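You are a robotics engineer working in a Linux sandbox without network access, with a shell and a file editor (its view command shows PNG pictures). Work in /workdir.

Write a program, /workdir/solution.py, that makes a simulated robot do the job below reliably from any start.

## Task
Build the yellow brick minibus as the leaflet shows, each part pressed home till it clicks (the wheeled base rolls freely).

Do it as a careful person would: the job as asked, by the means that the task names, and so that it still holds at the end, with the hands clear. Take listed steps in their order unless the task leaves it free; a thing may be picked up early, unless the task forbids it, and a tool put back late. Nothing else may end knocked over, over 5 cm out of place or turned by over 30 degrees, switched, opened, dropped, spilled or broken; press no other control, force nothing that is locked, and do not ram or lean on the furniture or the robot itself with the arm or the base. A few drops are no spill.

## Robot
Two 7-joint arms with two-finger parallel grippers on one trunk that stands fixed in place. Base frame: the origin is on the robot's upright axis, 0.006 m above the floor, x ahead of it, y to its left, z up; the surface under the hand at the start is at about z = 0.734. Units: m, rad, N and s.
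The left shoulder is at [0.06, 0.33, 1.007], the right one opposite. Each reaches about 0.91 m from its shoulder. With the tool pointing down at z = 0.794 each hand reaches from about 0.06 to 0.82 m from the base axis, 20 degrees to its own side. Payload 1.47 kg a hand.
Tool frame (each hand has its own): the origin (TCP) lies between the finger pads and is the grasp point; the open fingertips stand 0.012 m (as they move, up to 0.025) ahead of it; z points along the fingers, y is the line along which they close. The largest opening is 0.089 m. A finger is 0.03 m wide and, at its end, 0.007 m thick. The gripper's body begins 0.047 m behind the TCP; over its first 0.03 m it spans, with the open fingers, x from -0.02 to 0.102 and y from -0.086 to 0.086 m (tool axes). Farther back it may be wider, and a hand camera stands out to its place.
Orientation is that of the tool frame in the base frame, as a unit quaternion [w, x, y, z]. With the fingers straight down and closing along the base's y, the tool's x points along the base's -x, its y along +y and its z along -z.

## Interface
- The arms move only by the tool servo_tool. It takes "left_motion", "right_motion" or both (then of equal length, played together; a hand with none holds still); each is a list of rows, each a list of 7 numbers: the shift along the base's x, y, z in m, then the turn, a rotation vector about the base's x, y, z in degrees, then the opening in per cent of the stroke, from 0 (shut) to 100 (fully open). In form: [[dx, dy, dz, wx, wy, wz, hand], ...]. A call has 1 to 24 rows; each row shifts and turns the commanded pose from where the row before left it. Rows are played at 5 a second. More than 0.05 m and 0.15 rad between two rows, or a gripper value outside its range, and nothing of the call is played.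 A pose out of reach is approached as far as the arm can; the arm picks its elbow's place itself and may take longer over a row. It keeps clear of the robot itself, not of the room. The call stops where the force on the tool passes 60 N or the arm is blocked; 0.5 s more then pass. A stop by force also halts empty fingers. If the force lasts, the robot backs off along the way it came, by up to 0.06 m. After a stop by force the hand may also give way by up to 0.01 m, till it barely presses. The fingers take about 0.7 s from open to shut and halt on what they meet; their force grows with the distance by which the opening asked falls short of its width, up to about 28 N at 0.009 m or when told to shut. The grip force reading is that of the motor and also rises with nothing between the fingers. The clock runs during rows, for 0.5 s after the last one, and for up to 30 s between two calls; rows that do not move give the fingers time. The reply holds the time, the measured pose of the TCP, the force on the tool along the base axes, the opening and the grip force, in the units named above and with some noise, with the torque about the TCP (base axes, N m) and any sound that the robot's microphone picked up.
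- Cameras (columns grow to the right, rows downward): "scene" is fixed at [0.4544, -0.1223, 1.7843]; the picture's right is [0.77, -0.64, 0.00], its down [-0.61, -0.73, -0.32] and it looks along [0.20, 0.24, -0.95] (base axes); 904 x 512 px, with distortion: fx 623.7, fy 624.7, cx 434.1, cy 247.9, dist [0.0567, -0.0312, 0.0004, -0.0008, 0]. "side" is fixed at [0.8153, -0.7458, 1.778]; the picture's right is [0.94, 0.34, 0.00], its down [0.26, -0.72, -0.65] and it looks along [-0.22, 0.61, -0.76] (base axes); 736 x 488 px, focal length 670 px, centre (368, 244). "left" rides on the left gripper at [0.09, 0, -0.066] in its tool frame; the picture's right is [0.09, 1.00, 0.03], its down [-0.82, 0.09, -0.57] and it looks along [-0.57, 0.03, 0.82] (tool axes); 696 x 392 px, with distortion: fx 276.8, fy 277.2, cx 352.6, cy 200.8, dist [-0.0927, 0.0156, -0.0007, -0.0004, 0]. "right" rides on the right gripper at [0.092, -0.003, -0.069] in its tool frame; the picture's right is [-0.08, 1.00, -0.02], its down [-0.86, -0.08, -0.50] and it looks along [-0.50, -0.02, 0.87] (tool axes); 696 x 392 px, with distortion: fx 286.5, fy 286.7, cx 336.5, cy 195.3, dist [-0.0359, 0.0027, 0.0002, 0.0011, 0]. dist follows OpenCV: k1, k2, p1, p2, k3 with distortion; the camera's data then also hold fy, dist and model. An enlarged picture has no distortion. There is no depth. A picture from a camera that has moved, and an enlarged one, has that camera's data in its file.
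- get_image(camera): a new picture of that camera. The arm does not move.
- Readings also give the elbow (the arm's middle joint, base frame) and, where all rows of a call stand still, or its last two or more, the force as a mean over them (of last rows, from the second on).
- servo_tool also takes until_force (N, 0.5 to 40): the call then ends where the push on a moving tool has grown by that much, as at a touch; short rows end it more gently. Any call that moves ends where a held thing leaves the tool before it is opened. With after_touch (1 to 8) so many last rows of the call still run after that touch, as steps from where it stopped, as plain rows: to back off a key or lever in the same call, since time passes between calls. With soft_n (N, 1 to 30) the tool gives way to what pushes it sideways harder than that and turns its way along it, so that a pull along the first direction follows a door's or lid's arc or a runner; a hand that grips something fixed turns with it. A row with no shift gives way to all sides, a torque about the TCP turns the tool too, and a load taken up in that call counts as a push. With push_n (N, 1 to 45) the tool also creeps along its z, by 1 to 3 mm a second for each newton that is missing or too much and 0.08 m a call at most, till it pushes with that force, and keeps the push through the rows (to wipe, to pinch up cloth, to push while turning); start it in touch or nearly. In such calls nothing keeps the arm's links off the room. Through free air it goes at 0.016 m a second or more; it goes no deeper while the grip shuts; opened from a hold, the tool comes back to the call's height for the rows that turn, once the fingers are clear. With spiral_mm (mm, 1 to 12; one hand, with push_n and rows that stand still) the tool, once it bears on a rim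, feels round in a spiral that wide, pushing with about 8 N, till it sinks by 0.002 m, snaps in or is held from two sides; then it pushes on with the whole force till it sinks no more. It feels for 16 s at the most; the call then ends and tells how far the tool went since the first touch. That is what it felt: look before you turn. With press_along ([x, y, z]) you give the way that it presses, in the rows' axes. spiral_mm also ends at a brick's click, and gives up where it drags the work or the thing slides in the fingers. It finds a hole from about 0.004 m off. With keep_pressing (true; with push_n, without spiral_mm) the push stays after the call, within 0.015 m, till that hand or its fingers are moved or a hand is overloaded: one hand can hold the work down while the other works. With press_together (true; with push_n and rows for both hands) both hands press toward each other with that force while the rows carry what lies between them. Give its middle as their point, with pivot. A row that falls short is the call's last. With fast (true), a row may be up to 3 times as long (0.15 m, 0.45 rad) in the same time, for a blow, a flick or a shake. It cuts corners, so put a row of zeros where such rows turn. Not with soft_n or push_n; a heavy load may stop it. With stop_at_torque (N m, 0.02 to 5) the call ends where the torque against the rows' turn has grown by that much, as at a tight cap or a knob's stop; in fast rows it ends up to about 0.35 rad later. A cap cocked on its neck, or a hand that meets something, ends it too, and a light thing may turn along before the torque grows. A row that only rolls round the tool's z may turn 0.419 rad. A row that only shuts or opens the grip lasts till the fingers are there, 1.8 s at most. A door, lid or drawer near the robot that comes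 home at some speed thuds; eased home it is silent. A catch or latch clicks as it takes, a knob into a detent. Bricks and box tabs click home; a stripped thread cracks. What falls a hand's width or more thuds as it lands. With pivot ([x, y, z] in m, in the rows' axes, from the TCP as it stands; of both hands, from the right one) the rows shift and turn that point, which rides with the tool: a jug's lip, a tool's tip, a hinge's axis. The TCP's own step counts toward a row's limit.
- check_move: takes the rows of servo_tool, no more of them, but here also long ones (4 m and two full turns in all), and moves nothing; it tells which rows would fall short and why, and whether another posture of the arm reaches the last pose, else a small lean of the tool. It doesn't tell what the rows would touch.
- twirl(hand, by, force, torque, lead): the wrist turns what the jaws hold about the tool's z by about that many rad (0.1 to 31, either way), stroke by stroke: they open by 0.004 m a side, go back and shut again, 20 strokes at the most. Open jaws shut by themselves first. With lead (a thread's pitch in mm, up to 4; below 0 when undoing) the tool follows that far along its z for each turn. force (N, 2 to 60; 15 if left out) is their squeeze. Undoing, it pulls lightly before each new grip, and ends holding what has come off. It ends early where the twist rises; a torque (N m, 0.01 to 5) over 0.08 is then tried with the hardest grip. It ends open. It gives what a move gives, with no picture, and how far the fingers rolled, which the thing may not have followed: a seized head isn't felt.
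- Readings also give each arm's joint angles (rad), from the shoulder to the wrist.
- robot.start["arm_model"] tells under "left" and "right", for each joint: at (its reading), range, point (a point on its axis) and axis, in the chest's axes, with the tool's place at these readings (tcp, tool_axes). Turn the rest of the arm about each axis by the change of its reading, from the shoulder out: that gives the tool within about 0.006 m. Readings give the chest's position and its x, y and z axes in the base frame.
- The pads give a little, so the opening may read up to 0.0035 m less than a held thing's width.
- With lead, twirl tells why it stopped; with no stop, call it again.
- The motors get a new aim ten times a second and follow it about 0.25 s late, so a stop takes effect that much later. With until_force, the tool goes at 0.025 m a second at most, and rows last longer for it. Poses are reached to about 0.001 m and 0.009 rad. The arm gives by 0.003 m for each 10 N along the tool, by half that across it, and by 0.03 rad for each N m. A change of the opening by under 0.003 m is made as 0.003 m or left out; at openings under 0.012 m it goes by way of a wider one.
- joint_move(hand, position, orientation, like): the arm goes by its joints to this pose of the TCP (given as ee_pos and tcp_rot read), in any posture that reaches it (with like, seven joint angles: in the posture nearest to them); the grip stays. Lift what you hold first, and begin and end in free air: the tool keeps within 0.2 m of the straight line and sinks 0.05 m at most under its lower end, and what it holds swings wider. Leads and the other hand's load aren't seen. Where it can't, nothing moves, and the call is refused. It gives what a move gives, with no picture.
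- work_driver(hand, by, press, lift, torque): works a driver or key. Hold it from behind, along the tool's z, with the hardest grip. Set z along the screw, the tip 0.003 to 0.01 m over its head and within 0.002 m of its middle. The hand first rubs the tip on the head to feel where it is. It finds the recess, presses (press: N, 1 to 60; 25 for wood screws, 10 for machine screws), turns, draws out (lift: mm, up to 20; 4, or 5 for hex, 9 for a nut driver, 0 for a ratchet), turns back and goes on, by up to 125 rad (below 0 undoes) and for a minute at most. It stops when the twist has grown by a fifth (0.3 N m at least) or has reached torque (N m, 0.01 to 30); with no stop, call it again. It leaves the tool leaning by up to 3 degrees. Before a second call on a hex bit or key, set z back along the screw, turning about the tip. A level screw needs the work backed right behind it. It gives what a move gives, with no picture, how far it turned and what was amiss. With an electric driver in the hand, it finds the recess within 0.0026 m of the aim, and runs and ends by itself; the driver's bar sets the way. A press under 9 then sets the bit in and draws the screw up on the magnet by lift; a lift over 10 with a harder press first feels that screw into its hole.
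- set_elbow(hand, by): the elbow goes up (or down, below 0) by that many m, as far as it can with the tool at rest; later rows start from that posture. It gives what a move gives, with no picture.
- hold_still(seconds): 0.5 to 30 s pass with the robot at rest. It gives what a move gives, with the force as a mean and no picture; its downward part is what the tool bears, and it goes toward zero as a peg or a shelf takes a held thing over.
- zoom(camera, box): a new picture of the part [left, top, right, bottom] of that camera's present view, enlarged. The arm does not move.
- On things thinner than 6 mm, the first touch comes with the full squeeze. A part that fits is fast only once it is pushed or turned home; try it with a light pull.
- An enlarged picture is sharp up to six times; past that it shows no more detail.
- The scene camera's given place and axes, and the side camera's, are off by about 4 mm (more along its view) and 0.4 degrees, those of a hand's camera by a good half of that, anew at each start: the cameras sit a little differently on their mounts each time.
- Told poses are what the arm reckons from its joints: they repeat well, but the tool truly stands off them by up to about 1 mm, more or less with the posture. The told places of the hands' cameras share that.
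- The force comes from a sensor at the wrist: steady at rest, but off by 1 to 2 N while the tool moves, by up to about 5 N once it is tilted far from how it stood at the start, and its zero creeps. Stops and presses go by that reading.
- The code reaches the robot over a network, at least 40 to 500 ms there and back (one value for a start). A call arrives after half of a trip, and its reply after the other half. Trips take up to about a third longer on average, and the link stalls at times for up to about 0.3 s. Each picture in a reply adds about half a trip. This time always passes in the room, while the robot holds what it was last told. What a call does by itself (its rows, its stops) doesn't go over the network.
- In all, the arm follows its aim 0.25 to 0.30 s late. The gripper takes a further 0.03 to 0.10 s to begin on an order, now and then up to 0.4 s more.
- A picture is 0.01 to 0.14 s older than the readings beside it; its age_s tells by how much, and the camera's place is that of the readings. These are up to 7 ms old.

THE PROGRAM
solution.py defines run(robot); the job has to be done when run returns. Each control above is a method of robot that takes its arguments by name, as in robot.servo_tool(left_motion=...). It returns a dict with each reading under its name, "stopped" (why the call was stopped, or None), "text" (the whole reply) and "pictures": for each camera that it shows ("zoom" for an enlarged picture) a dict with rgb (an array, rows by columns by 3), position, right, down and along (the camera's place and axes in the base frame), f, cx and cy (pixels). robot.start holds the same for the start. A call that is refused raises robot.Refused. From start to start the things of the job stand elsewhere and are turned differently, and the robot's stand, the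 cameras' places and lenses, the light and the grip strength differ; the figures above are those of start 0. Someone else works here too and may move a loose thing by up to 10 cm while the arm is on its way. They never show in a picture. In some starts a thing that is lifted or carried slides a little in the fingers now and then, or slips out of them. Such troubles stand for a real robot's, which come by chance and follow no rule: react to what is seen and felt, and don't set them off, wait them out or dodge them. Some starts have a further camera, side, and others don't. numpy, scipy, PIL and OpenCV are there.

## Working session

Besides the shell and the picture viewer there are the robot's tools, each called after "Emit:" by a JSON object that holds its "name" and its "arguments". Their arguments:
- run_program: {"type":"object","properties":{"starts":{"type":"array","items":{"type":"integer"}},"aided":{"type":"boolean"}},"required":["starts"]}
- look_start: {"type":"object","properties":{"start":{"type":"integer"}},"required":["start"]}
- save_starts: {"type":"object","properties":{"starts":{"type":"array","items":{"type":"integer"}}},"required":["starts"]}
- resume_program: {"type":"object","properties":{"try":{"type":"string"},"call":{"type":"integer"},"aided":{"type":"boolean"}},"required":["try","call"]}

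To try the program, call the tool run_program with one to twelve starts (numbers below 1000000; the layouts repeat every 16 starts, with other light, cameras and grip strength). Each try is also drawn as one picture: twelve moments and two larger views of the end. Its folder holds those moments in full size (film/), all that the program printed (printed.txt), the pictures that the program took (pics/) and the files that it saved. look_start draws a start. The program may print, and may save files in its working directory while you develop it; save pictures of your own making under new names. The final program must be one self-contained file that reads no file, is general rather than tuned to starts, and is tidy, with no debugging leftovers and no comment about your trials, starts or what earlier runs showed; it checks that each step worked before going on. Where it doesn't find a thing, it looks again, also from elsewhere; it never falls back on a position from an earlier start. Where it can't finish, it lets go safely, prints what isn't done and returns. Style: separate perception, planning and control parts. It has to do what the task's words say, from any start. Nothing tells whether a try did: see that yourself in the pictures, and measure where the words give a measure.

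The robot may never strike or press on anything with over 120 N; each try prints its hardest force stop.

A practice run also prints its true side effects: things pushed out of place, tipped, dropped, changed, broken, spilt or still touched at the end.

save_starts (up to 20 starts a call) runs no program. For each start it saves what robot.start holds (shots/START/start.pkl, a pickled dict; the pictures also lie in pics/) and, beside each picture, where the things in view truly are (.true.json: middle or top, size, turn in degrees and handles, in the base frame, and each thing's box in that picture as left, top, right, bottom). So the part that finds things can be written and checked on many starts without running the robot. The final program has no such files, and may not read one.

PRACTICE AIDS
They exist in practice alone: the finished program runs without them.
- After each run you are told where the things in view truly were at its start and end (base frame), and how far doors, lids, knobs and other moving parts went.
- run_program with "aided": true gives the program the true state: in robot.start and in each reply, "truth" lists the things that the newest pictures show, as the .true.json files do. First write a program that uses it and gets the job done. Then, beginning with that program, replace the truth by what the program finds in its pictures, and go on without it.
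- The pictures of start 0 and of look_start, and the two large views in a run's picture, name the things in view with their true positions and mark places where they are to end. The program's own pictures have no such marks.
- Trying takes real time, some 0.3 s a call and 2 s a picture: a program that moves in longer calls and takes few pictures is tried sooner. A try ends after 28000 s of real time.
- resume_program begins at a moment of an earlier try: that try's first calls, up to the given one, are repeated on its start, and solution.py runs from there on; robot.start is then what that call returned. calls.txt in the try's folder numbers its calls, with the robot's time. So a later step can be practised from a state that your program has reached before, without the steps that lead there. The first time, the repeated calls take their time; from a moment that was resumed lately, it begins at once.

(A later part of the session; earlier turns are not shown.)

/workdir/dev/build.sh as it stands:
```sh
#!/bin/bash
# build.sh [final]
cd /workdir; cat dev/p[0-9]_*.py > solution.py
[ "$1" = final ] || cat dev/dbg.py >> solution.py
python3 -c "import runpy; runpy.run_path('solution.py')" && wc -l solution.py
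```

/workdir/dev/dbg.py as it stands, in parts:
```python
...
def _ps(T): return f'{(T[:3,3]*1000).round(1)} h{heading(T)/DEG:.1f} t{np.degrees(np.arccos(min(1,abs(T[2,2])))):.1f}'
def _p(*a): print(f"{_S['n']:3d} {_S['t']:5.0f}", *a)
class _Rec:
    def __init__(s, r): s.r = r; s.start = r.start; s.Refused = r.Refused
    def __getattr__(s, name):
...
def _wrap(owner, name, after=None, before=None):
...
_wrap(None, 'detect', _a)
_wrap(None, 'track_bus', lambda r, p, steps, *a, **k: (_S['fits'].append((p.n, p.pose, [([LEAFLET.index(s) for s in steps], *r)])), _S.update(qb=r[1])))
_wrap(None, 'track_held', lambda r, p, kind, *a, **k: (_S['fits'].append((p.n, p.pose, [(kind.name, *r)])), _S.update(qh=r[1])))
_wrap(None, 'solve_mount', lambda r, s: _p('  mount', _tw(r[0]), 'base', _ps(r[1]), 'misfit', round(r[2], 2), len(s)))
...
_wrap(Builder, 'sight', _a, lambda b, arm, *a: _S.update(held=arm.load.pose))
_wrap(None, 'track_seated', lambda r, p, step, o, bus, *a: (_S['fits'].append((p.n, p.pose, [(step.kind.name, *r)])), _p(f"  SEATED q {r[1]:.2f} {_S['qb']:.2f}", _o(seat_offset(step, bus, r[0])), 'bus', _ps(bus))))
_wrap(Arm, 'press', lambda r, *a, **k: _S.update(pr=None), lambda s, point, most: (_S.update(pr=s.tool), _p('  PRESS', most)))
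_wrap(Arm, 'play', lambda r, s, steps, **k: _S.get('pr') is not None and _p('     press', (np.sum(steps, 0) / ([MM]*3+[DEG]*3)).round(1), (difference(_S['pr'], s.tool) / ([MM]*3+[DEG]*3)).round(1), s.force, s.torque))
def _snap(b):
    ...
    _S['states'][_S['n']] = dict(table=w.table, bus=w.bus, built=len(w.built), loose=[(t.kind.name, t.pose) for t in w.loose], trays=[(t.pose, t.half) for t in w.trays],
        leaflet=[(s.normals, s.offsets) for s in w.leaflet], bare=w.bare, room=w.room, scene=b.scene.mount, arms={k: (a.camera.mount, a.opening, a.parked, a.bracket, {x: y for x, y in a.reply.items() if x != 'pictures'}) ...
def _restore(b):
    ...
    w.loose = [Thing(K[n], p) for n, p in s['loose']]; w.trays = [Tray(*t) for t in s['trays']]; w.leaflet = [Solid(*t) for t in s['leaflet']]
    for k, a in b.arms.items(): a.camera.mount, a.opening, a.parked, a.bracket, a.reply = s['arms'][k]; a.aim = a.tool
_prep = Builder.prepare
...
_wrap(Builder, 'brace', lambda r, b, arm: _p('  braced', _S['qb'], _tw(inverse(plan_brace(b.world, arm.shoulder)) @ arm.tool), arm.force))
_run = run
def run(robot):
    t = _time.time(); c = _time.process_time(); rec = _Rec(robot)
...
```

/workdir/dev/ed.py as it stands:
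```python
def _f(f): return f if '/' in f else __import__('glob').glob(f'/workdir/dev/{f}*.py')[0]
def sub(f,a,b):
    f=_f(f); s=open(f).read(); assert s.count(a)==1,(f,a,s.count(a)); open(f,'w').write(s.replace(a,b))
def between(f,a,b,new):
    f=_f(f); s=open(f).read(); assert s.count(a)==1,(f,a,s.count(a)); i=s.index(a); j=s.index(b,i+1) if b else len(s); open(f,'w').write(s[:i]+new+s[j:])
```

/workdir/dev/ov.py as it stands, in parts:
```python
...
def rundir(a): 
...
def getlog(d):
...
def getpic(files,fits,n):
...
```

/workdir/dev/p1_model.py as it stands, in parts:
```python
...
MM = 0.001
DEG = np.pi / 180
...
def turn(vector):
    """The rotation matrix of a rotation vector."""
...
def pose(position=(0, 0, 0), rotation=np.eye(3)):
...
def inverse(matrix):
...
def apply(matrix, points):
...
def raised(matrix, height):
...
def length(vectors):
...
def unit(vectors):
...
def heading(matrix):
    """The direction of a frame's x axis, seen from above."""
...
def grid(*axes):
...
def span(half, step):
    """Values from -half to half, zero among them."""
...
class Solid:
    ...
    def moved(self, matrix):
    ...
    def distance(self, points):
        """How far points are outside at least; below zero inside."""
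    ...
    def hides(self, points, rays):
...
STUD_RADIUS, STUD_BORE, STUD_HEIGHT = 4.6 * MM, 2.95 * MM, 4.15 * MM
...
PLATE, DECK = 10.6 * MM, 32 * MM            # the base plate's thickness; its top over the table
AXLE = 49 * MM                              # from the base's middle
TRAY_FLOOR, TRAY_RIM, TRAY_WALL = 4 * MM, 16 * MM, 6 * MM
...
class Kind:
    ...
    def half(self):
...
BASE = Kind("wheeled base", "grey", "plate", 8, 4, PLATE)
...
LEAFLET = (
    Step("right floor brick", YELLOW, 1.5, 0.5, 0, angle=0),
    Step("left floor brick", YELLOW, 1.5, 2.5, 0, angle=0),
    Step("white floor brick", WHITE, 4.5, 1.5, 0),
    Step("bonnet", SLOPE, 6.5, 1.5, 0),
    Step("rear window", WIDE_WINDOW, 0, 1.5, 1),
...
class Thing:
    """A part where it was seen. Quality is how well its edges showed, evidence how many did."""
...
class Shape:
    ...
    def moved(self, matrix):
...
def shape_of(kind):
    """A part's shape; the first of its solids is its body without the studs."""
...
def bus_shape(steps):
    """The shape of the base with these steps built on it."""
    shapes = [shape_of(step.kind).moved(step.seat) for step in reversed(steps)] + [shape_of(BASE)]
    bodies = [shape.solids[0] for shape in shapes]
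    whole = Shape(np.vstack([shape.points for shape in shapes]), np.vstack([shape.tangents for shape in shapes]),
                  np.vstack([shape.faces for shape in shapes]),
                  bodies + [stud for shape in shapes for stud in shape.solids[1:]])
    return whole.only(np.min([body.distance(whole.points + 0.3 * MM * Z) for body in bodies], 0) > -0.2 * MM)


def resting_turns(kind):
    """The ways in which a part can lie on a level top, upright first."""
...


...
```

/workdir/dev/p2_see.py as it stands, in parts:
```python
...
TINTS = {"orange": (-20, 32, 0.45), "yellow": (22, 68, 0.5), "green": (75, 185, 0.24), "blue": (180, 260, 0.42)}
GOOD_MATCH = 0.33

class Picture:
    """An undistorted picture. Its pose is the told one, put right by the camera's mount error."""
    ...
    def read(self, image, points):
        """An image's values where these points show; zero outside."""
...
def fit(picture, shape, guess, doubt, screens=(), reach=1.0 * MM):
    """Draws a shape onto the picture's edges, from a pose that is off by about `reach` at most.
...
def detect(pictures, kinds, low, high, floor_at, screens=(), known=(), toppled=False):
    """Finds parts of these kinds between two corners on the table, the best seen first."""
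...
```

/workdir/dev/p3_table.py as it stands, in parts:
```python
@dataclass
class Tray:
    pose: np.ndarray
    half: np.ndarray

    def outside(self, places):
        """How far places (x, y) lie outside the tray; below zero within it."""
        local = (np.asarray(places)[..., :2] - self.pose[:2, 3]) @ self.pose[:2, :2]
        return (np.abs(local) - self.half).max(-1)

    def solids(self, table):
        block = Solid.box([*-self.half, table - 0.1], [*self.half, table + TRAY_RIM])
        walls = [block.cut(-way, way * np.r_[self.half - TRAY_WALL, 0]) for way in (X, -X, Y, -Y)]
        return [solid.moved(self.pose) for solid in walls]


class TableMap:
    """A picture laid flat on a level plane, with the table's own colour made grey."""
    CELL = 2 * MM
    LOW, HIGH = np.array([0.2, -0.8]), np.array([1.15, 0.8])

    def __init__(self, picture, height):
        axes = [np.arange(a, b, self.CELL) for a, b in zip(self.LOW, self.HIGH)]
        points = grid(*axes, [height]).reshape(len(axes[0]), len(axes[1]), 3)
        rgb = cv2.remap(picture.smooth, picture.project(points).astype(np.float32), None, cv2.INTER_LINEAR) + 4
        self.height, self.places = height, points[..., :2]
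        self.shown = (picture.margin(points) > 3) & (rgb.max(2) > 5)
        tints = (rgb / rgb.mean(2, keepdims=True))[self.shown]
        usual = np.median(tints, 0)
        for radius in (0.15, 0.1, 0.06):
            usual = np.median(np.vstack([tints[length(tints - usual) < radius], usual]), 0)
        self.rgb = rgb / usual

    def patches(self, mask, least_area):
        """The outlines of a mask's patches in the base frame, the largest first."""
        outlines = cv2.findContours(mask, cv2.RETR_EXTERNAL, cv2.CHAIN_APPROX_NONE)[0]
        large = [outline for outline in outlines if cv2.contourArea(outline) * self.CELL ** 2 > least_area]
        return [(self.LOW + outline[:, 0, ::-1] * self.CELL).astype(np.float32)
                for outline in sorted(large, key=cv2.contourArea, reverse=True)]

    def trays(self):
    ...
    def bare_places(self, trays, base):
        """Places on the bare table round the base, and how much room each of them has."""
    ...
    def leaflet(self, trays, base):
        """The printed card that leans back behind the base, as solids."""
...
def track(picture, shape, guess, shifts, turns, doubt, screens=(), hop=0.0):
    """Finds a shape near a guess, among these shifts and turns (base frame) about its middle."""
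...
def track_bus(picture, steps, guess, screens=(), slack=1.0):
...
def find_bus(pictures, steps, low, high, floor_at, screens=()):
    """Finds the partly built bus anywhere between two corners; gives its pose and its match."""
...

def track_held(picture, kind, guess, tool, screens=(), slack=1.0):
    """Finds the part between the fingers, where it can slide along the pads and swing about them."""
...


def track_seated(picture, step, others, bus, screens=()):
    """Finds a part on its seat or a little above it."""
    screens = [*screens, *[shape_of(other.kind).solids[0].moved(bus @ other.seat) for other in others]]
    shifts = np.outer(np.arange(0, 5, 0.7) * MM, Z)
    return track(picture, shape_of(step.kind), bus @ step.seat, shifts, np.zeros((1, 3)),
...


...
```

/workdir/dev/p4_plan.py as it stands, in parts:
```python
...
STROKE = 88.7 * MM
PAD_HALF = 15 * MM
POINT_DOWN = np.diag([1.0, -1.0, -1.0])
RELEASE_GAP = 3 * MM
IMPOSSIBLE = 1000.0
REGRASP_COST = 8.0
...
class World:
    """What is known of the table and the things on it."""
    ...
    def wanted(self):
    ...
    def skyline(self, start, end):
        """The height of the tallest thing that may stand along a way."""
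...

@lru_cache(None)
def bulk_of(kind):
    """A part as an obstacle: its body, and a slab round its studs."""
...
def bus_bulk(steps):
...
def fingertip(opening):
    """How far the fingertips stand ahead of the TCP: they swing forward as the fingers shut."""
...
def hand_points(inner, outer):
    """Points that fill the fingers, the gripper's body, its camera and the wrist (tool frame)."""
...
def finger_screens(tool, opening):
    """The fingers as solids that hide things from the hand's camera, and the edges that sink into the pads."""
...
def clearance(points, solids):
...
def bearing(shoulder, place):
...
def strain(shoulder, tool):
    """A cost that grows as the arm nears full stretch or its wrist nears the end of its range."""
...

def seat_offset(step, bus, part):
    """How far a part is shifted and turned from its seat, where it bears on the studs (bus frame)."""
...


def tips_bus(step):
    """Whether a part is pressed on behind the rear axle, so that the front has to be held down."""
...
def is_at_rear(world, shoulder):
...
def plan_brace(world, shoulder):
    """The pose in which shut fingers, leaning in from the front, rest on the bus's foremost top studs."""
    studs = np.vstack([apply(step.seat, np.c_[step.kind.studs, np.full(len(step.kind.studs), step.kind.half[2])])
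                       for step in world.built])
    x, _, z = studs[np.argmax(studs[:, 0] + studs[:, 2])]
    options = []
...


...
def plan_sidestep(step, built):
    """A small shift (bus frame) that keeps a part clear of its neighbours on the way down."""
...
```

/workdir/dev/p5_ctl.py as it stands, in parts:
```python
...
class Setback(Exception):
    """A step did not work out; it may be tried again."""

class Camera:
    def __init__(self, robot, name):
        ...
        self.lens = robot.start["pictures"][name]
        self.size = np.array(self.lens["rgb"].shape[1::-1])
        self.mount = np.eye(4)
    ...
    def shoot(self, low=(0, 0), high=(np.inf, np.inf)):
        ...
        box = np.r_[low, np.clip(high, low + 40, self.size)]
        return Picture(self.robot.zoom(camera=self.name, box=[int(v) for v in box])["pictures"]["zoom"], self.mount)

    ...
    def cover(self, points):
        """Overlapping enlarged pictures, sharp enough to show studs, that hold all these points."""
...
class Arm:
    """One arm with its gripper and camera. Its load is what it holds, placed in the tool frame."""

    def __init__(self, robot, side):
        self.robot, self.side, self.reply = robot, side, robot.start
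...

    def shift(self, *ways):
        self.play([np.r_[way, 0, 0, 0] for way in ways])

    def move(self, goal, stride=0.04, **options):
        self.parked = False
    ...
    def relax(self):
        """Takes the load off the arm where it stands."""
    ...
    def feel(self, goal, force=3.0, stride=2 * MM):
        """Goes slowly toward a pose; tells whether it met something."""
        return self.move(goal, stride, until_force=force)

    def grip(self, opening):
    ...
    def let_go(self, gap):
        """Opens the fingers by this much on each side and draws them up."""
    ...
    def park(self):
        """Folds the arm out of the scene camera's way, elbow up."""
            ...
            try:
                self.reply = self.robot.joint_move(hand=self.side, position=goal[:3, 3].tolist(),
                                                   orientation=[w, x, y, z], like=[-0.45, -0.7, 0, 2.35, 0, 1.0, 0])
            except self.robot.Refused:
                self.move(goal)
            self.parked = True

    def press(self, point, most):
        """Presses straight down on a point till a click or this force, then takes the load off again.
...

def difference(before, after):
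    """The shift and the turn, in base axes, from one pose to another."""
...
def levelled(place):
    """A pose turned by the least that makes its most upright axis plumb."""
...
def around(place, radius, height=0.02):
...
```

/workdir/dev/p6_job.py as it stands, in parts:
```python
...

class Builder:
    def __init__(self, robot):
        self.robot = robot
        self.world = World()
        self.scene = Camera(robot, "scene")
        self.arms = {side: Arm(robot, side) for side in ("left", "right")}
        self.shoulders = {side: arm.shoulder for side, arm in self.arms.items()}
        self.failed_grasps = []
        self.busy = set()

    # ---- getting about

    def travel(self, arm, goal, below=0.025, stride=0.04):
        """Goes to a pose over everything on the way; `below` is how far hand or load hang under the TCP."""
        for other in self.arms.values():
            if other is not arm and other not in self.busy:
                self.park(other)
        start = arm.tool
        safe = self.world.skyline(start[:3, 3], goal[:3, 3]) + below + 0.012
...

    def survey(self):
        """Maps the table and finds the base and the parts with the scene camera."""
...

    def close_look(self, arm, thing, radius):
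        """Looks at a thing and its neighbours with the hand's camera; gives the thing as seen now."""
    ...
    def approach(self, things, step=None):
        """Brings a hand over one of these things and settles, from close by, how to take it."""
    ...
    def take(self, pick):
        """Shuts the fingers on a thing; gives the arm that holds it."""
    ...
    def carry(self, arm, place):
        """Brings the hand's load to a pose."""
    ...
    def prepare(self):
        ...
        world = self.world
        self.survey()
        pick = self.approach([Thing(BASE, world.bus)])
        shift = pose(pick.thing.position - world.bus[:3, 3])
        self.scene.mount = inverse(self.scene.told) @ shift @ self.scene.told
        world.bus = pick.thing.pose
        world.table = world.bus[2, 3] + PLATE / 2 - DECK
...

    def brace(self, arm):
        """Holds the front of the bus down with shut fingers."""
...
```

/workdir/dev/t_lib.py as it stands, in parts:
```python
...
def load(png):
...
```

View /workdir/pics/m.png

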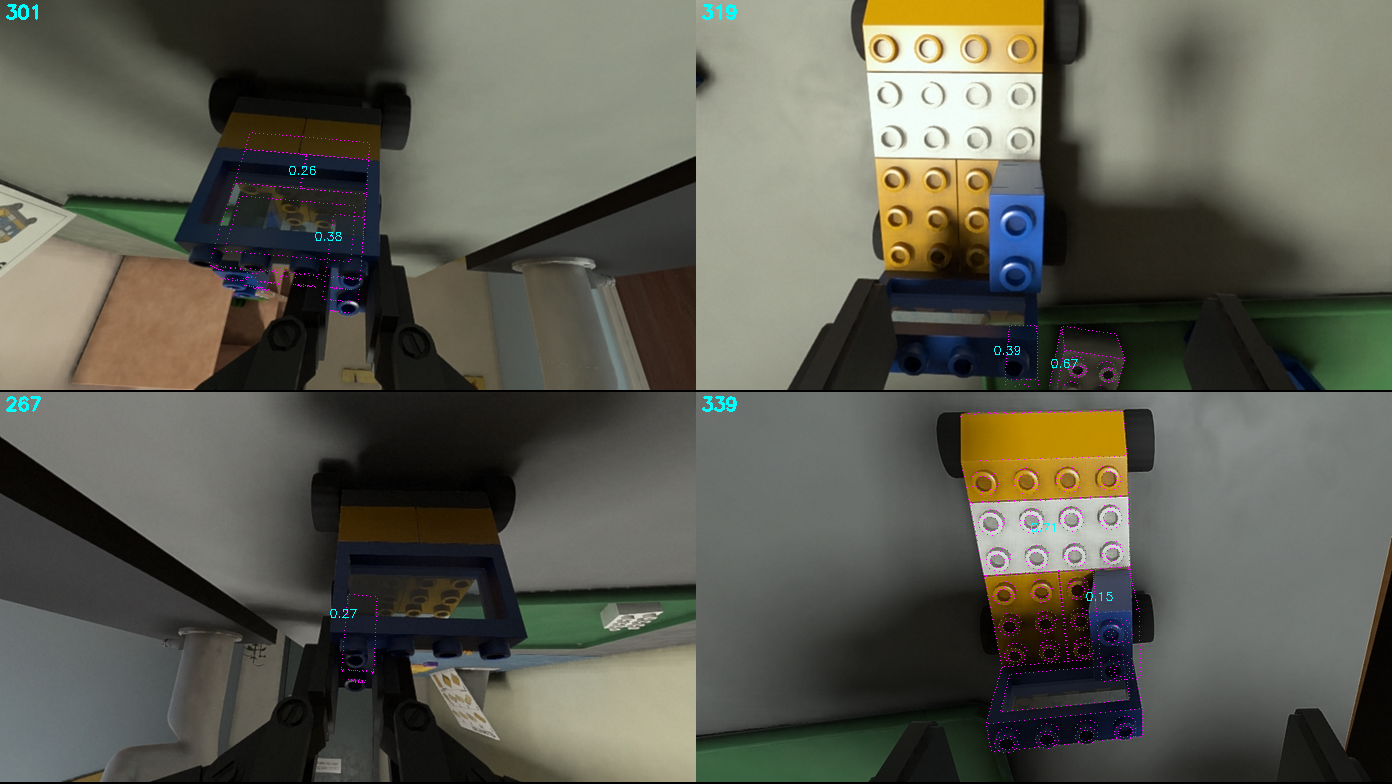

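```bash
cd /workdir/dev && python3 - <<'E'
from ed import *
between('p3','def track_held','def track_seated','''def follow_bus(picture, steps, guess, screens=(), slack=1.0):
    """Finds the bus near where it was, or else a little farther off."""
    near = track_bus(picture, steps, guess, screens, slack)
    far = track_bus(picture, steps, guess, screens, 2.5) if near[1] < CLEAR_MATCH else near
    return far if far[1] > near[1] + 0.05 else near


def track_held(picture, kind, guess, tool, screens=(), slack=1.0):
    """Finds the part between the fingers, where it can slide along the pads and swing about them."""
    slide = span(7.5 * MM * slack, 1.5 * MM)
    shifts = grid(slide, [0], slide) @ tool[:3, :3].T
    spins = span(10 * DEG * slack, 5 * DEG) if kind.form == "round" else [0]
    turns = grid([0], span(15 * DEG * slack, 3 * DEG), spins) @ tool[:3, :3].T
    return track(picture, shape_of(kind), guess, shifts, turns, [4 * MM] * 3 + [3 * DEG] * 3, screens)


def follow_held(picture, kind, guess, tool, width, screens=()):
    """Finds the held part; that it has slid is only believed where this matches clearly better.

    Seen end on, a thin part does not show how far off it is, so it keeps its height in the fingers.
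    """
    place, quality = track_held(picture, kind, guess, tool, screens, 0.3)
    for slack in (1.0, 2.0):
        if quality < CLEAR_MATCH + 0.1:
            other = track_held(picture, kind, guess, tool, screens, slack)
            if other[1] > max(quality + 0.08, CLEAR_MATCH - 0.05):
                place, quality = other
    ray, axis = unit(place[:3, 3] - picture.eye), guess[:3, 2]
    kept = place[:3, 3] + ray * ((guess[:3, 3] - place[:3, 3]) @ axis) / (ray @ axis)
    if width < THIN and length(kept - place[:3, 3]) < 5 * MM and length(kept - guess[:3, 3]) < 2 * MM:
        doubt = [4 * MM, 4 * MM, 0.01 * MM] + [3 * DEG] * 3
        place = fit(picture, shape_of(kind), pose(kept, place[:3, :3]), doubt, screens, 0.5 * MM)[0]
    return place, quality


''')
sub('p2',"GOOD_MATCH = 0.33","GOOD_MATCH, CLEAR_MATCH = 0.33, 0.55")
sub('p1',"AXLE = 49","THIN = 20 * MM                              # a grip across a single row of studs is narrower\nAXLE = 49")

between('p4','@lru_cache(None)\ndef bearing_point','def seat_offset','''def studs_of(kind, place):
    """The feet of a part's studs."""
    return apply(place, np.c_[kind.studs, np.full(len(kind.studs), kind.half[2])])


def studs_under(step, studs):
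    """Those of these studs that enter a part (bus frame)."""
    sockets = apply(step.seat, np.c_[step.kind.cells, np.full(len(step.kind.cells), -step.kind.half[2])])
    return studs[length(studs[:, None] - sockets).min(1) < MM]


@lru_cache(None)
def bearing_studs(step):
    return studs_under(step, np.vstack([studs_of(BASE, np.eye(4))] + [studs_of(s.kind, s.seat) for s in LEAFLET]))


def bearing_point(step):
    return bearing_studs(step).mean(0)


def uppermost(steps):
    """Those of these steps on which none of the others stands."""
    return [step for step in steps if not any(len(studs_under(other, studs_of(step.kind, step.seat))) for other in steps)]


''')
sub('p4','''    studs = np.vstack([apply(step.seat, np.c_[step.kind.studs, np.full(len(step.kind.studs), step.kind.half[2])])
                       for step in world.built])
''','''    studs = np.vstack([studs_of(step.kind, step.seat) for step in world.built])
''')
between('p4','@dataclass\nclass Seating','@dataclass\nclass Pick','''@dataclass
class Seating:
    """A way to set a held part on, and how hard the hand can press it without its sliding."""
    cost: float
    seat: np.ndarray
    force: float


def plan_seating(world, step, shoulder, hold, width):
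    """The best way to set a part on with this hold (the tool in the part's frame)."""
    options = []
    along = apply(inverse(hold), shape_of(step.kind).points)[:, 0]
    pinch = np.clip([along.min(), along.max()], -PAD_HALF, PAD_HALF)
    bulk = bus_bulk(world.built)
    for likeness in step.kind.likenesses:
        seat = step.seat @ likeness
        tool = seat @ hold
        margin = clearance(apply(tool, hand_points(width, width + 2 * RELEASE_GAP)), bulk)
        lever = length((apply(tool, [pinch.mean(), 0, fingertip(width) - 6 * MM]) - bearing_point(step))[:2])
        marks = apply(seat, np.outer(np.linspace(-1, 1, 5), step.kind.half * Z))
        hidden = np.any([solid.hides(marks, unit(apply(tool, HAND_EYE) - marks)) for solid in bulk[2::2]], 0).mean()
        cost = (np.interp(margin / MM, [0, 0.8, 2], [IMPOSSIBLE, 5, 0]) + np.interp(lever / MM, [2, 6, 14, 25], [0, 4, 6, 12])
                + np.interp(np.ptp(pinch) / MM, [8, 15], [10, 0]) + strain(shoulder, world.bus @ tool)
                + np.interp(np.arcsin(tool[2, 0]) / DEG, [-25, -15, -5, 5, 28, 45], [30, 4, 0, 0, 2, 12])
                + 2 * (width < THIN) + 3 * hidden)
        if tips_bus(step) and (tool[0, 0] > -0.5 or tool[0, 2] < -0.2 or not is_at_rear(world, shoulder)):
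            cost += IMPOSSIBLE
        options.append(Seating(cost, seat, min(7 * len(bearing_studs(step)), 31 / np.hypot(1, lever / (8 * MM)))))
    return min(options, key=lambda option: option.cost)


def plan_thumb(world, step, shoulder):
    """The pose in which shut fingers stand on the studs of a part that is home."""
    studs = studs_of(step.kind, step.seat)
    top = np.clip(bearing_point(step), studs.min(0), studs.max(0)) + (STUD_HEIGHT + fingertip(0)) * Z
    others = bus_bulk([other for other in world.built if other is not step])
    tools = [pose(top, turn(Z * angle * DEG) @ POINT_DOWN) for angle in ([180] if tips_bus(step) else [0, 90, 180, 270])]
    return world.bus @ min(tools, key=lambda tool: strain(shoulder, world.bus @ tool)
                           + np.interp(clearance(apply(tool, hand_points(0, 0)), others) / MM, [0, 4], [20, 0]))


''')
sub('p4',"RELEASE_GAP = 3 * MM\n","HAND_EYE = np.array([0.09, 0, -0.067])\nRELEASE_GAP = 3 * MM\n")

between('p5','class Camera:','        self.size','''class Link:
    """Calls the robot, keeps its latest readings, and counts the parts that clicked and did not pop."""

    def __init__(self, robot):
        self.robot, self.start, self.readings = robot, robot.start, robot.start
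        self.clicks = 0

    def call(self, name, **arguments):
        try:
            reply = getattr(self.robot, name)(**arguments)
        except self.robot.Refused as refusal:
            raise Setback(f"the robot refused {name}: {refusal}") from refusal
        sounds = str(reply.get("heard", ""))
        self.clicks += sounds.count("click") - sounds.count("pop")
        if "left_ee_pos" in reply:
            self.readings = reply
        return reply


class Camera:
    def __init__(self, link, name):
        self.link, self.name = link, name
        self.lens = link.start["pictures"][name]
''')
sub('p5','''        return Picture(self.robot.zoom(camera=self.name, box=[int(v) for v in box])["pictures"]["zoom"], self.mount)''','''        reply = self.link.call("zoom", camera=self.name, box=[int(v) for v in box])
        return Picture(reply["pictures"]["zoom"], self.mount)''')
between('p5','    def __init__(self, robot, side)','    def shift','''    def __init__(self, link, side):
        self.link, self.side = link, side
        self.shoulder = np.add(link.start["chest position"], link.start["arm_model"][side]["point"][0])
        self.camera = Camera(link, side)
        self.bracket = inverse(self.tool) @ self.camera.told
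        self.aim, self.tare = self.tool, np.zeros(6)
        self.opening = STROKE
        self.load = None
        self.parked = False

    def reading(self, name):
        return self.link.readings[f"{self.side}_{name}"]

    @property
    def tool(self):
        w, x, y, z = self.reading("tcp_rot")
        return pose(self.reading("ee_pos"), Rotation.from_quat([x, y, z, w]).as_matrix())

    @property
    def wrench(self):
        """The force and the torque on the tool, counted from before its last touch."""
        return np.r_[self.reading("force"), self.reading("wrist_torque")] - self.tare

    @property
    def width(self):
        return float(np.clip(self.reading("grip_width"), 0, STROKE))

    @property
    def screens(self):
        return finger_screens(self.tool, self.width)

    def look_at(self, points):
        self.camera.told = self.tool @ self.bracket
        return self.camera.look_at(points)

    def play(self, steps, **options):
        """Plays (shift, turn) steps; tells whether the robot ended them early."""
        rows = []
        for step in np.array(steps, float):
            rows.append([*step[:3].tolist(), *(step[3:] / DEG).tolist(), float(min(100, 100 * self.opening / STROKE))])
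            self.aim = pose(self.aim[:3, 3] + step[:3], turn(step[3:]) @ self.aim[:3, :3])
        for first in range(0, len(rows), 24):
            reply = self.link.call("servo_tool", **{f"{self.side}_motion": rows[first:first + 24]}, **options)
            if reply["stopped"]:
                self.aim = self.tool
            if self.load and self.width < 0.01:
                name, self.load = self.load.kind.name, None
                raise Setback(f"the {name} slipped out of the fingers")
            if reply["stopped"]:
                return True
        return False

''')
between('p5','    def shift','    def move','')
sub('p5','''        return self.move(goal, stride, until_force=force)''','''        self.tare = self.tare + self.wrench
        return self.move(goal, stride, until_force=force)''')
between('p5','                self.reply = self.robot.joint_move','                self.move(goal)','''                self.link.call("joint_move", hand=self.side, position=goal[:3, 3].tolist(),
                               orientation=[w, x, y, z], like=[-0.45, -0.7, 0, 2.35, 0, 1.0, 0])
            except Setback:
''')
between('p5','    def press(self','def difference','''    def stroke(self, depth):
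        """A step that adds to a downward push. The arm bends outward under it, so it also aims inward."""
        outward = turn(Z * bearing(self.shoulder, self.tool[:3, 3])) @ X
        return depth * np.r_[-Z - 0.42 * outward, 0.06 * DEG / MM * np.cross(Z, outward)]

    def press(self, point, most, clicks):
        """Presses straight down on a point up to this force or count of clicks, then takes the load off.

        Each stroke also steers against drift, side force and torque.
        """
        start = self.tool
        lever = point - start[:3, 3]
        for _ in range(20):
            force, torque = np.split(self.wrench, 2)
            missing = most - force[2]
            if self.link.clicks >= clicks or missing < 1.5 or start[2, 3] - self.tool[2, 3] > STUD_HEIGHT + 2 * MM:
                break
            error = difference(self.tool, start) + np.r_[0.6 * MM * force, 0.015 * (torque - np.cross(lever, force))]
            limit = np.array([2 * MM, 2 * MM, 0] + [1 * DEG] * 3)
            self.play([self.stroke(np.clip(0.6 * MM * missing, 1.5 * MM, 4 * MM)) + np.clip(0.7 * error, -limit, limit)])
        self.relax()


''')

between('p6','    def __init__','    # ---- getting about','''    def __init__(self, robot):
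        self.link = Link(robot)
        self.world = World()
        self.scene = Camera(self.link, "scene")
        self.arms = {side: Arm(self.link, side) for side in ("left", "right")}
        self.shoulders = {side: arm.shoulder for side, arm in self.arms.items()}
        self.failed_grasps = []
        self.helper = None

''')
sub('p6','''        for other in self.arms.values():
            if other is not arm and other not in self.busy:
                self.park(other)
''','''        if not self.helper:
            self.park(self.other(arm))
''')
sub('p6','    def travel(','''    def other(self, arm):
        return next(other for other in self.arms.values() if other is not arm)

    def travel(''')
between('p6','    def survey','    def close_look','''    def survey(self, align=False):
        """Maps the table and finds the bus and the parts with the scene camera."""
        world = self.world
        for arm in self.arms.values():
            self.park(arm)
        if align:
            seen, quality = follow_bus(self.scene.look_at(around(world.bus[:3, 3], 0.12)), world.built, world.bus)
            shift = world.bus[:3, 3] - seen[:3, 3]
            if quality > GOOD_MATCH and length(shift) < 0.03:
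                self.scene.mount = inverse(self.scene.told) @ pose(shift) @ self.scene.told @ self.scene.mount
        overview = self.scene.shoot()
        world.trays = TableMap(overview, world.table + 0.75 * TRAY_RIM).trays()
        middles = np.array([tray.pose[:2, 3] for tray in world.trays] + ([] if world.bus is None else [world.bus[:2, 3]]))
        low, high = middles.min(0) - 0.23, middles.max(0) + 0.23
        pictures = self.scene.cover(grid(*map(np.linspace, low, high), [world.table]))
        bus, quality = None, 0.0
        if world.bus is not None:
            bus, quality = follow_bus(max(pictures, key=lambda p: p.margin(world.bus[:3, 3])), world.built, world.bus)
        if quality < CLEAR_MATCH:
            bus, quality = max((bus, quality), find_bus(pictures, world.built, low, high, world.floor_at), key=lambda r: r[1])
        if quality < GOOD_MATCH:
            raise Setback("the bus is nowhere to be seen")
        world.bus = levelled(bus)
        wanted, world.loose = world.wanted(), []
        for thing in detect(pictures, list(dict.fromkeys(wanted)), low, high, world.floor_at, known=[Thing(BASE, world.bus)]):
            if thing.kind in wanted:
                wanted.remove(thing.kind)
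                world.loose.append(Thing(thing.kind, levelled(thing.pose)))
        table_map = TableMap(overview, world.table)
        world.bare, world.room = table_map.bare_places(world.trays, world.bus[:3, 3])
        world.leaflet = table_map.leaflet(world.trays, world.bus[:3, 3])

''')
sub('p6','''        shift = pose(pick.thing.position - world.bus[:3, 3])
        self.scene.mount = inverse(self.scene.told) @ shift @ self.scene.told
''','')
sub('p6','''        self.survey()
        first''','''        self.survey(align=True)
        first''')
between('p6','    def brace(',None,'''    def see_bus(self, picture, screens, slack=1.0):
        bus, quality = follow_bus(picture, self.world.built, self.world.bus, screens, slack)
        if quality < 0.4:
            raise Setback("the bus is not where it was")
        self.world.bus = bus

    def brace(self, arm):
        """Holds the front of the bus down with shut fingers."""
        world = self.world
        self.helper, arm.opening = arm, 0
        self.travel(arm, raised(plan_brace(world, arm.shoulder), 0.025))
        self.see_bus(arm.look_at(apply(world.bus, 1.1 * bus_shape(world.built).points)), arm.screens)
        goal = plan_brace(world, arm.shoulder)
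        arm.move(raised(goal, 8 * MM), 0.01)
        if not arm.feel(raised(goal, -6 * MM)) or abs(arm.tool[2, 3] - goal[2, 3]) > 5 * MM:
            raise Setback("the fingers did not come to rest on the bus")
        arm.play([arm.stroke(2.5 * MM)] * 2)

    def end_brace(self):
        if self.helper:
            self.helper.relax()
            self.helper.move(raised(self.helper.tool, 0.03), 0.01)
            self.park(self.helper)
            self.helper = None

    def sight(self, arm, step, slack=0.3):
        """Measures the held part and the bus in one picture; gives the part's offset from its seat."""
        world, tool = self.world, arm.tool
        guess, seat = tool @ arm.load.pose, world.bus @ step.seat
        points = shape_of(step.kind).points
        picture = arm.look_at(np.vstack([apply(guess, 1.3 * points), apply(seat, 1.3 * points),
                                         around(seat[:3, 3] - step.kind.half[2] * Z, 0.03 + 0.03 * slack, 0.005)]))
        part, quality = follow_held(picture, step.kind, guess, tool, arm.width, arm.screens + bodies(world.built, world.bus))
        if quality < 0.4:
            raise Setback(f"the {step.kind.name} does not show in the hand")
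        arm.load.pose = inverse(tool) @ part
        self.see_bus(picture, arm.screens + [solid.moved(part) for solid in bulk_of(step.kind)], slack)
        return seat_offset(step, world.bus, part)

    def set_on(self, arm, step):
        """Sets the held part on so that the studs enter it, and presses it as hard as the hold allows.

        A part that stays on top of the studs is lifted and aimed anew: rubbing it would only roll the base.
        """
        world, clicks = self.world, self.link.clicks + 1

        def seating():
            plan = plan_seating(world, step, arm.shoulder, inverse(arm.load.pose), round(arm.width, 3))
            if plan.cost > 3 * REGRASP_COST:
                raise Setback(f"the {step.kind.name} sits badly in the fingers")
            return plan

        def goal(shift):
            return world.bus @ pose(shift) @ seat @ inverse(arm.load.pose)

        seat, sidestep = seating().seat, plan_sidestep(step, world.built)
        foot = (world.bus @ seat)[2, 3] - step.kind.half[2]
        clear = max(0.0, world.skyline(world.bus[:3, 3], world.bus[:3, 3]) - foot) + 0.015
        self.carry(arm, world.bus @ pose(sidestep + clear * Z) @ seat)
        if length(self.sight(arm, step, 1.0)[:2] - sidestep[:2]) > 2 * MM:
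            seating()
            arm.move(goal(sidestep + (clear - 4 * MM) * Z))
        if arm.feel(goal(sidestep + (STUD_HEIGHT + 5 * MM) * Z), 4, 5 * MM):
            raise Setback(f"the {step.kind.name} met something on its way down")
        for nudge in NUDGES:
            force = seating().force
            arm.move(goal(nudge + (STUD_HEIGHT + 3 * MM) * Z))
            bus_came_along = self.sight(arm, step)[2] < STUD_HEIGHT
            arm.feel(goal(nudge - 6 * MM * bus_came_along * Z), 4, 1.5 * MM)
            if self.sight(arm, step)[2] < STUD_HEIGHT or bus_came_along or arm.width < THIN:
                arm.press(apply(world.bus, np.minimum(bearing_point(step), [AXLE - 4 * MM, 1, 1])), force, clicks)
            if self.link.clicks >= clicks or bus_came_along:
                break
            height = self.sight(arm, step)[2]
            if height < STUD_HEIGHT - (1.0 if arm.width < THIN else 0.4) * MM:
                break
            arm.load.pose = arm.load.pose @ pose((STUD_HEIGHT - min(height, 7 * MM)) * Z)
        else:
            raise Setback(f"the {step.kind.name} does not find its studs")
        arm.let_go(RELEASE_GAP)

    def inspect(self, arm, step):
        """Looks at a part on the bus; gives its offset from its seat, or None if it is not there."""
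        world = self.world
        others = tuple(other for other in world.built if other is not step)
        arm.grip(STROKE)
        picture = arm.look_at(apply(world.bus, 1.1 * bus_shape(others + (step,)).points))
        self.see_bus(picture, arm.screens + [solid.moved(world.bus @ step.seat) for solid in bulk_of(step.kind)])
        part, quality = track_seated(picture, step, world.bus, arm.screens + bodies(others, world.bus))
        return seat_offset(step, world.bus, part) if quality > GOOD_MATCH else None

    def press_home(self, arm, step, clicks):
        """Presses on a part that stands on its studs with the shut fingers."""
        if tips_bus(step) and not self.helper:
            self.brace(self.other(arm))
        goal = plan_thumb(self.world, step, arm.shoulder)
        arm.grip(0)
        self.travel(arm, raised(goal, 0.012))
        if not arm.feel(raised(goal, -4 * MM)):
            raise Setback(f"the fingers missed the {step.kind.name}")
        arm.press(apply(arm.tool, fingertip(0) * Z), 14 + 4.5 * len(bearing_studs(step)), clicks)
        arm.move(raised(arm.tool, 0.04), 0.015)

    def finish(self, arm, step):
        """Sees to it that a part that was set on has clicked and sits flush."""
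        world = self.world
        clicks = len(world.built) + 1
        for presses in range(4):
            offset = self.inspect(arm, step)
            if offset is None or length(offset[:2]) > 2.5 * MM:
                raise Setback(f"the {step.kind.name} is not on its studs")
            if offset[2] < 1.8 * MM and (self.link.clicks >= clicks or presses >= 2):
                world.built += (step,)
                return
            self.press_home(arm, step, max(clicks, self.link.clicks + 1))
        raise Setback(f"the {step.kind.name} does not go home")

    def fetch(self, step):
        """Takes a part for this step so that it can be set on; gives the arm that holds it."""
        world = self.world
        things = [thing for thing in world.loose if thing.kind is step.kind]
        if not things:
            raise Setback(f"no {step.kind.name} is to be seen")
        for _ in range(3):
            pick = self.approach(things, step)
            arm = self.take(pick)
            if pick.direct:
                return arm
            hand_over = tips_bus(step) and not is_at_rear(world, arm.shoulder)
            things = [self.set_aside(arm, self.arms.values() if hand_over else [arm])]
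        raise Setback(f"no good hold of the {step.kind.name}")

    def regroup(self):
        """Takes both hands off the bus, puts down what they hold, and looks at everything anew."""
        self.end_brace()
        for arm in self.arms.values():
            if arm.load:
                self.set_aside(arm, [arm])
        self.survey()

    def build(self, step):
        arm = self.fetch(step)
        if tips_bus(step):
            self.brace(self.other(arm))
        self.set_on(arm, step)
        self.finish(arm, step)
        self.end_brace()


def run(robot):
    builder = Builder(robot)
    builder.prepare()
    setbacks = 0
    while len(builder.world.built) < len(LEAFLET) and setbacks < 2:
        try:
            builder.build(LEAFLET[len(builder.world.built)])
        except Setback:
            setbacks += 1
            builder.regroup()
    for arm in builder.arms.values():
        builder.park(arm)
''')
sub('p6','class Builder:','''NUDGES = 0.6 * MM * np.array([0 * X, 0 * X, 0 * X, X, Y, -X, -Y, 0 * X])


class Builder:''')
sub('p3','''def track_seated(picture, step, others, bus, screens=()):''','''def track_seated(picture, step, bus, screens=()):''')
sub('p3','''    screens = [*screens, *[shape_of(other.kind).solids[0].moved(bus @ other.seat) for other in others]]
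''','')
sub('p1','def resting_turns','''def bodies(steps, bus):
    return [shape_of(step.kind).solids[0].moved(bus @ step.seat) for step in steps]


def resting_turns''')
sub('p1',"    bodies = [shape.solids[0] for shape in shapes]","    blocks = [shape.solids[0] for shape in shapes]")
sub('p1',"bodies + [stud","blocks + [stud"); sub('p1',"[body.distance(whole.points + 0.3 * MM * Z) for body in bodies]","[block.distance(whole.points + 0.3 * MM * Z) for block in blocks]")
s=open('dbg.py').read()
s=s.replace("_wrap(None, 'track_bus'","for _f in ('follow_bus',): _wrap(None, _f").replace("_wrap(None, 'track_held'","_wrap(None, 'follow_held'").replace("lambda r, p, step, o, bus, *a","lambda r, p, step, bus, *a")
s=s.replace("s.force, s.torque","s.wrench").replace(".force)",".wrench[:3])").replace("lambda s, point, most:","lambda s, point, most, c:")
s=s.replace(", {x: y for x, y in a.reply.items() if x != 'pictures'})",")").replace("a.bracket, a.reply = s['arms'][k]","a.bracket = s['arms'][k][:4]").replace("    for k, a in b.arms.items(): a.camera","    b.link.clicks = s['built']\n    for k, a in b.arms.items(): a.camera")
s=s.replace("_run = run\n","_wrap(None, 'find_bus', lambda r, *a, **k: _p('  find_bus', r[1], r[0] is not None and _ps(r[0])))\n_run = run\n")
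open('dbg.py','w').write(s)
E
cat > t6.py <<'E'
# follow_held on logged pictures, and find_bus on surveys
import sys; sys.argv=['x']
from ov import *
K={k.name:k for k in KINDS}
def toolat(start,log,n,side):
    r=([start]+[l[2] for l in log[:n] if side+'_tcp_rot' in l[2]])[-1]; w,x,y,z=r[side+'_tcp_rot']
    return pose(r[side+'_ee_pos'],Rotation.from_quat([x,y,z,w]).as_matrix()),r[side+'_grip_width']
for run,n0,n in (('20:20',235,238),('20:21',253,256),('20:24',215,220)):
    d=rundir(run); start,log,fits,files=getlog(d); side=log[n-1][1]['camera']
    (k,T,q),(ids,B,qb)=[items[0] for m,P,items in fits if m==n0]
    t0,w=toolat(start,log,n0,side); t1,w=toolat(start,log,n,side); g=t1@inverse(t0)@T; t=time.time()
    P,q=follow_held(getpic(files,fits,n),K[k],g,t1,w,finger_screens(t1,w)+bodies(LEAFLET[:len(ids)],B)); print(run,q,difference(g,P)/([MM]*3+[DEG]*3),time.time()-t)
for run,nb in (('20:20',6),('20:21',5),('20:22',6),('20:24',5)):
    d=rundir(run); start,log,fits,files=getlog(d)
    sc=[n for n,P,it in fits if log[n-1][1]['camera']=='scene']
    for ns,built in (([n for n in sc if n>sc[-1]-9],LEAFLET[:nb]),([n for n in sc if n<15],())):
        t=time.time(); T,q=find_bus([getpic(files,fits,n) for n in ns],built,np.array([.25,-.5]),np.array([.9,.6]),lambda p:np.full(len(p),.738)); print(run,len(ns),round(q,2),T[:3,3],round(heading(T)/DEG),round(time.time()-t,1))
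E
python3 t6.py; bash build.sh
```

```text
20:20 0.5624394033147001 [-0.36  -0.237  0.001 -0.02   0.188 -0.025] 0.12977957725524902
20:21 0.5258625330549948 [ 0.202 -0.071  0.001 -0.011 -0.28   0.393] 0.0659177303314209
20:24 0.7033782202350206 [-0.261  1.313 -0.008  0.161  0.157  0.239] 0.04517507553100586
20:20 6 0.71 [0.495 0.041 0.77 ] -90 27.4
20:20 6 0.68 [0.639 0.09  0.767] 169 26.7
20:21 8 0.63 [0.427 0.159 0.774] -92 30.1
20:21 8 0.66 [0.533 0.13  0.773] -166 32.7
20:22 6 0.74 [ 0.442 -0.075  0.772] 89 35.2
20:22 6 0.66 [ 0.514 -0.041  0.775] 168 33.6
20:24 8 0.67 [0.477 0.044 0.764] -117 26.0
20:24 8 0.6 [0.687 0.053 0.761] -70 27.5
1727 solution.py
```

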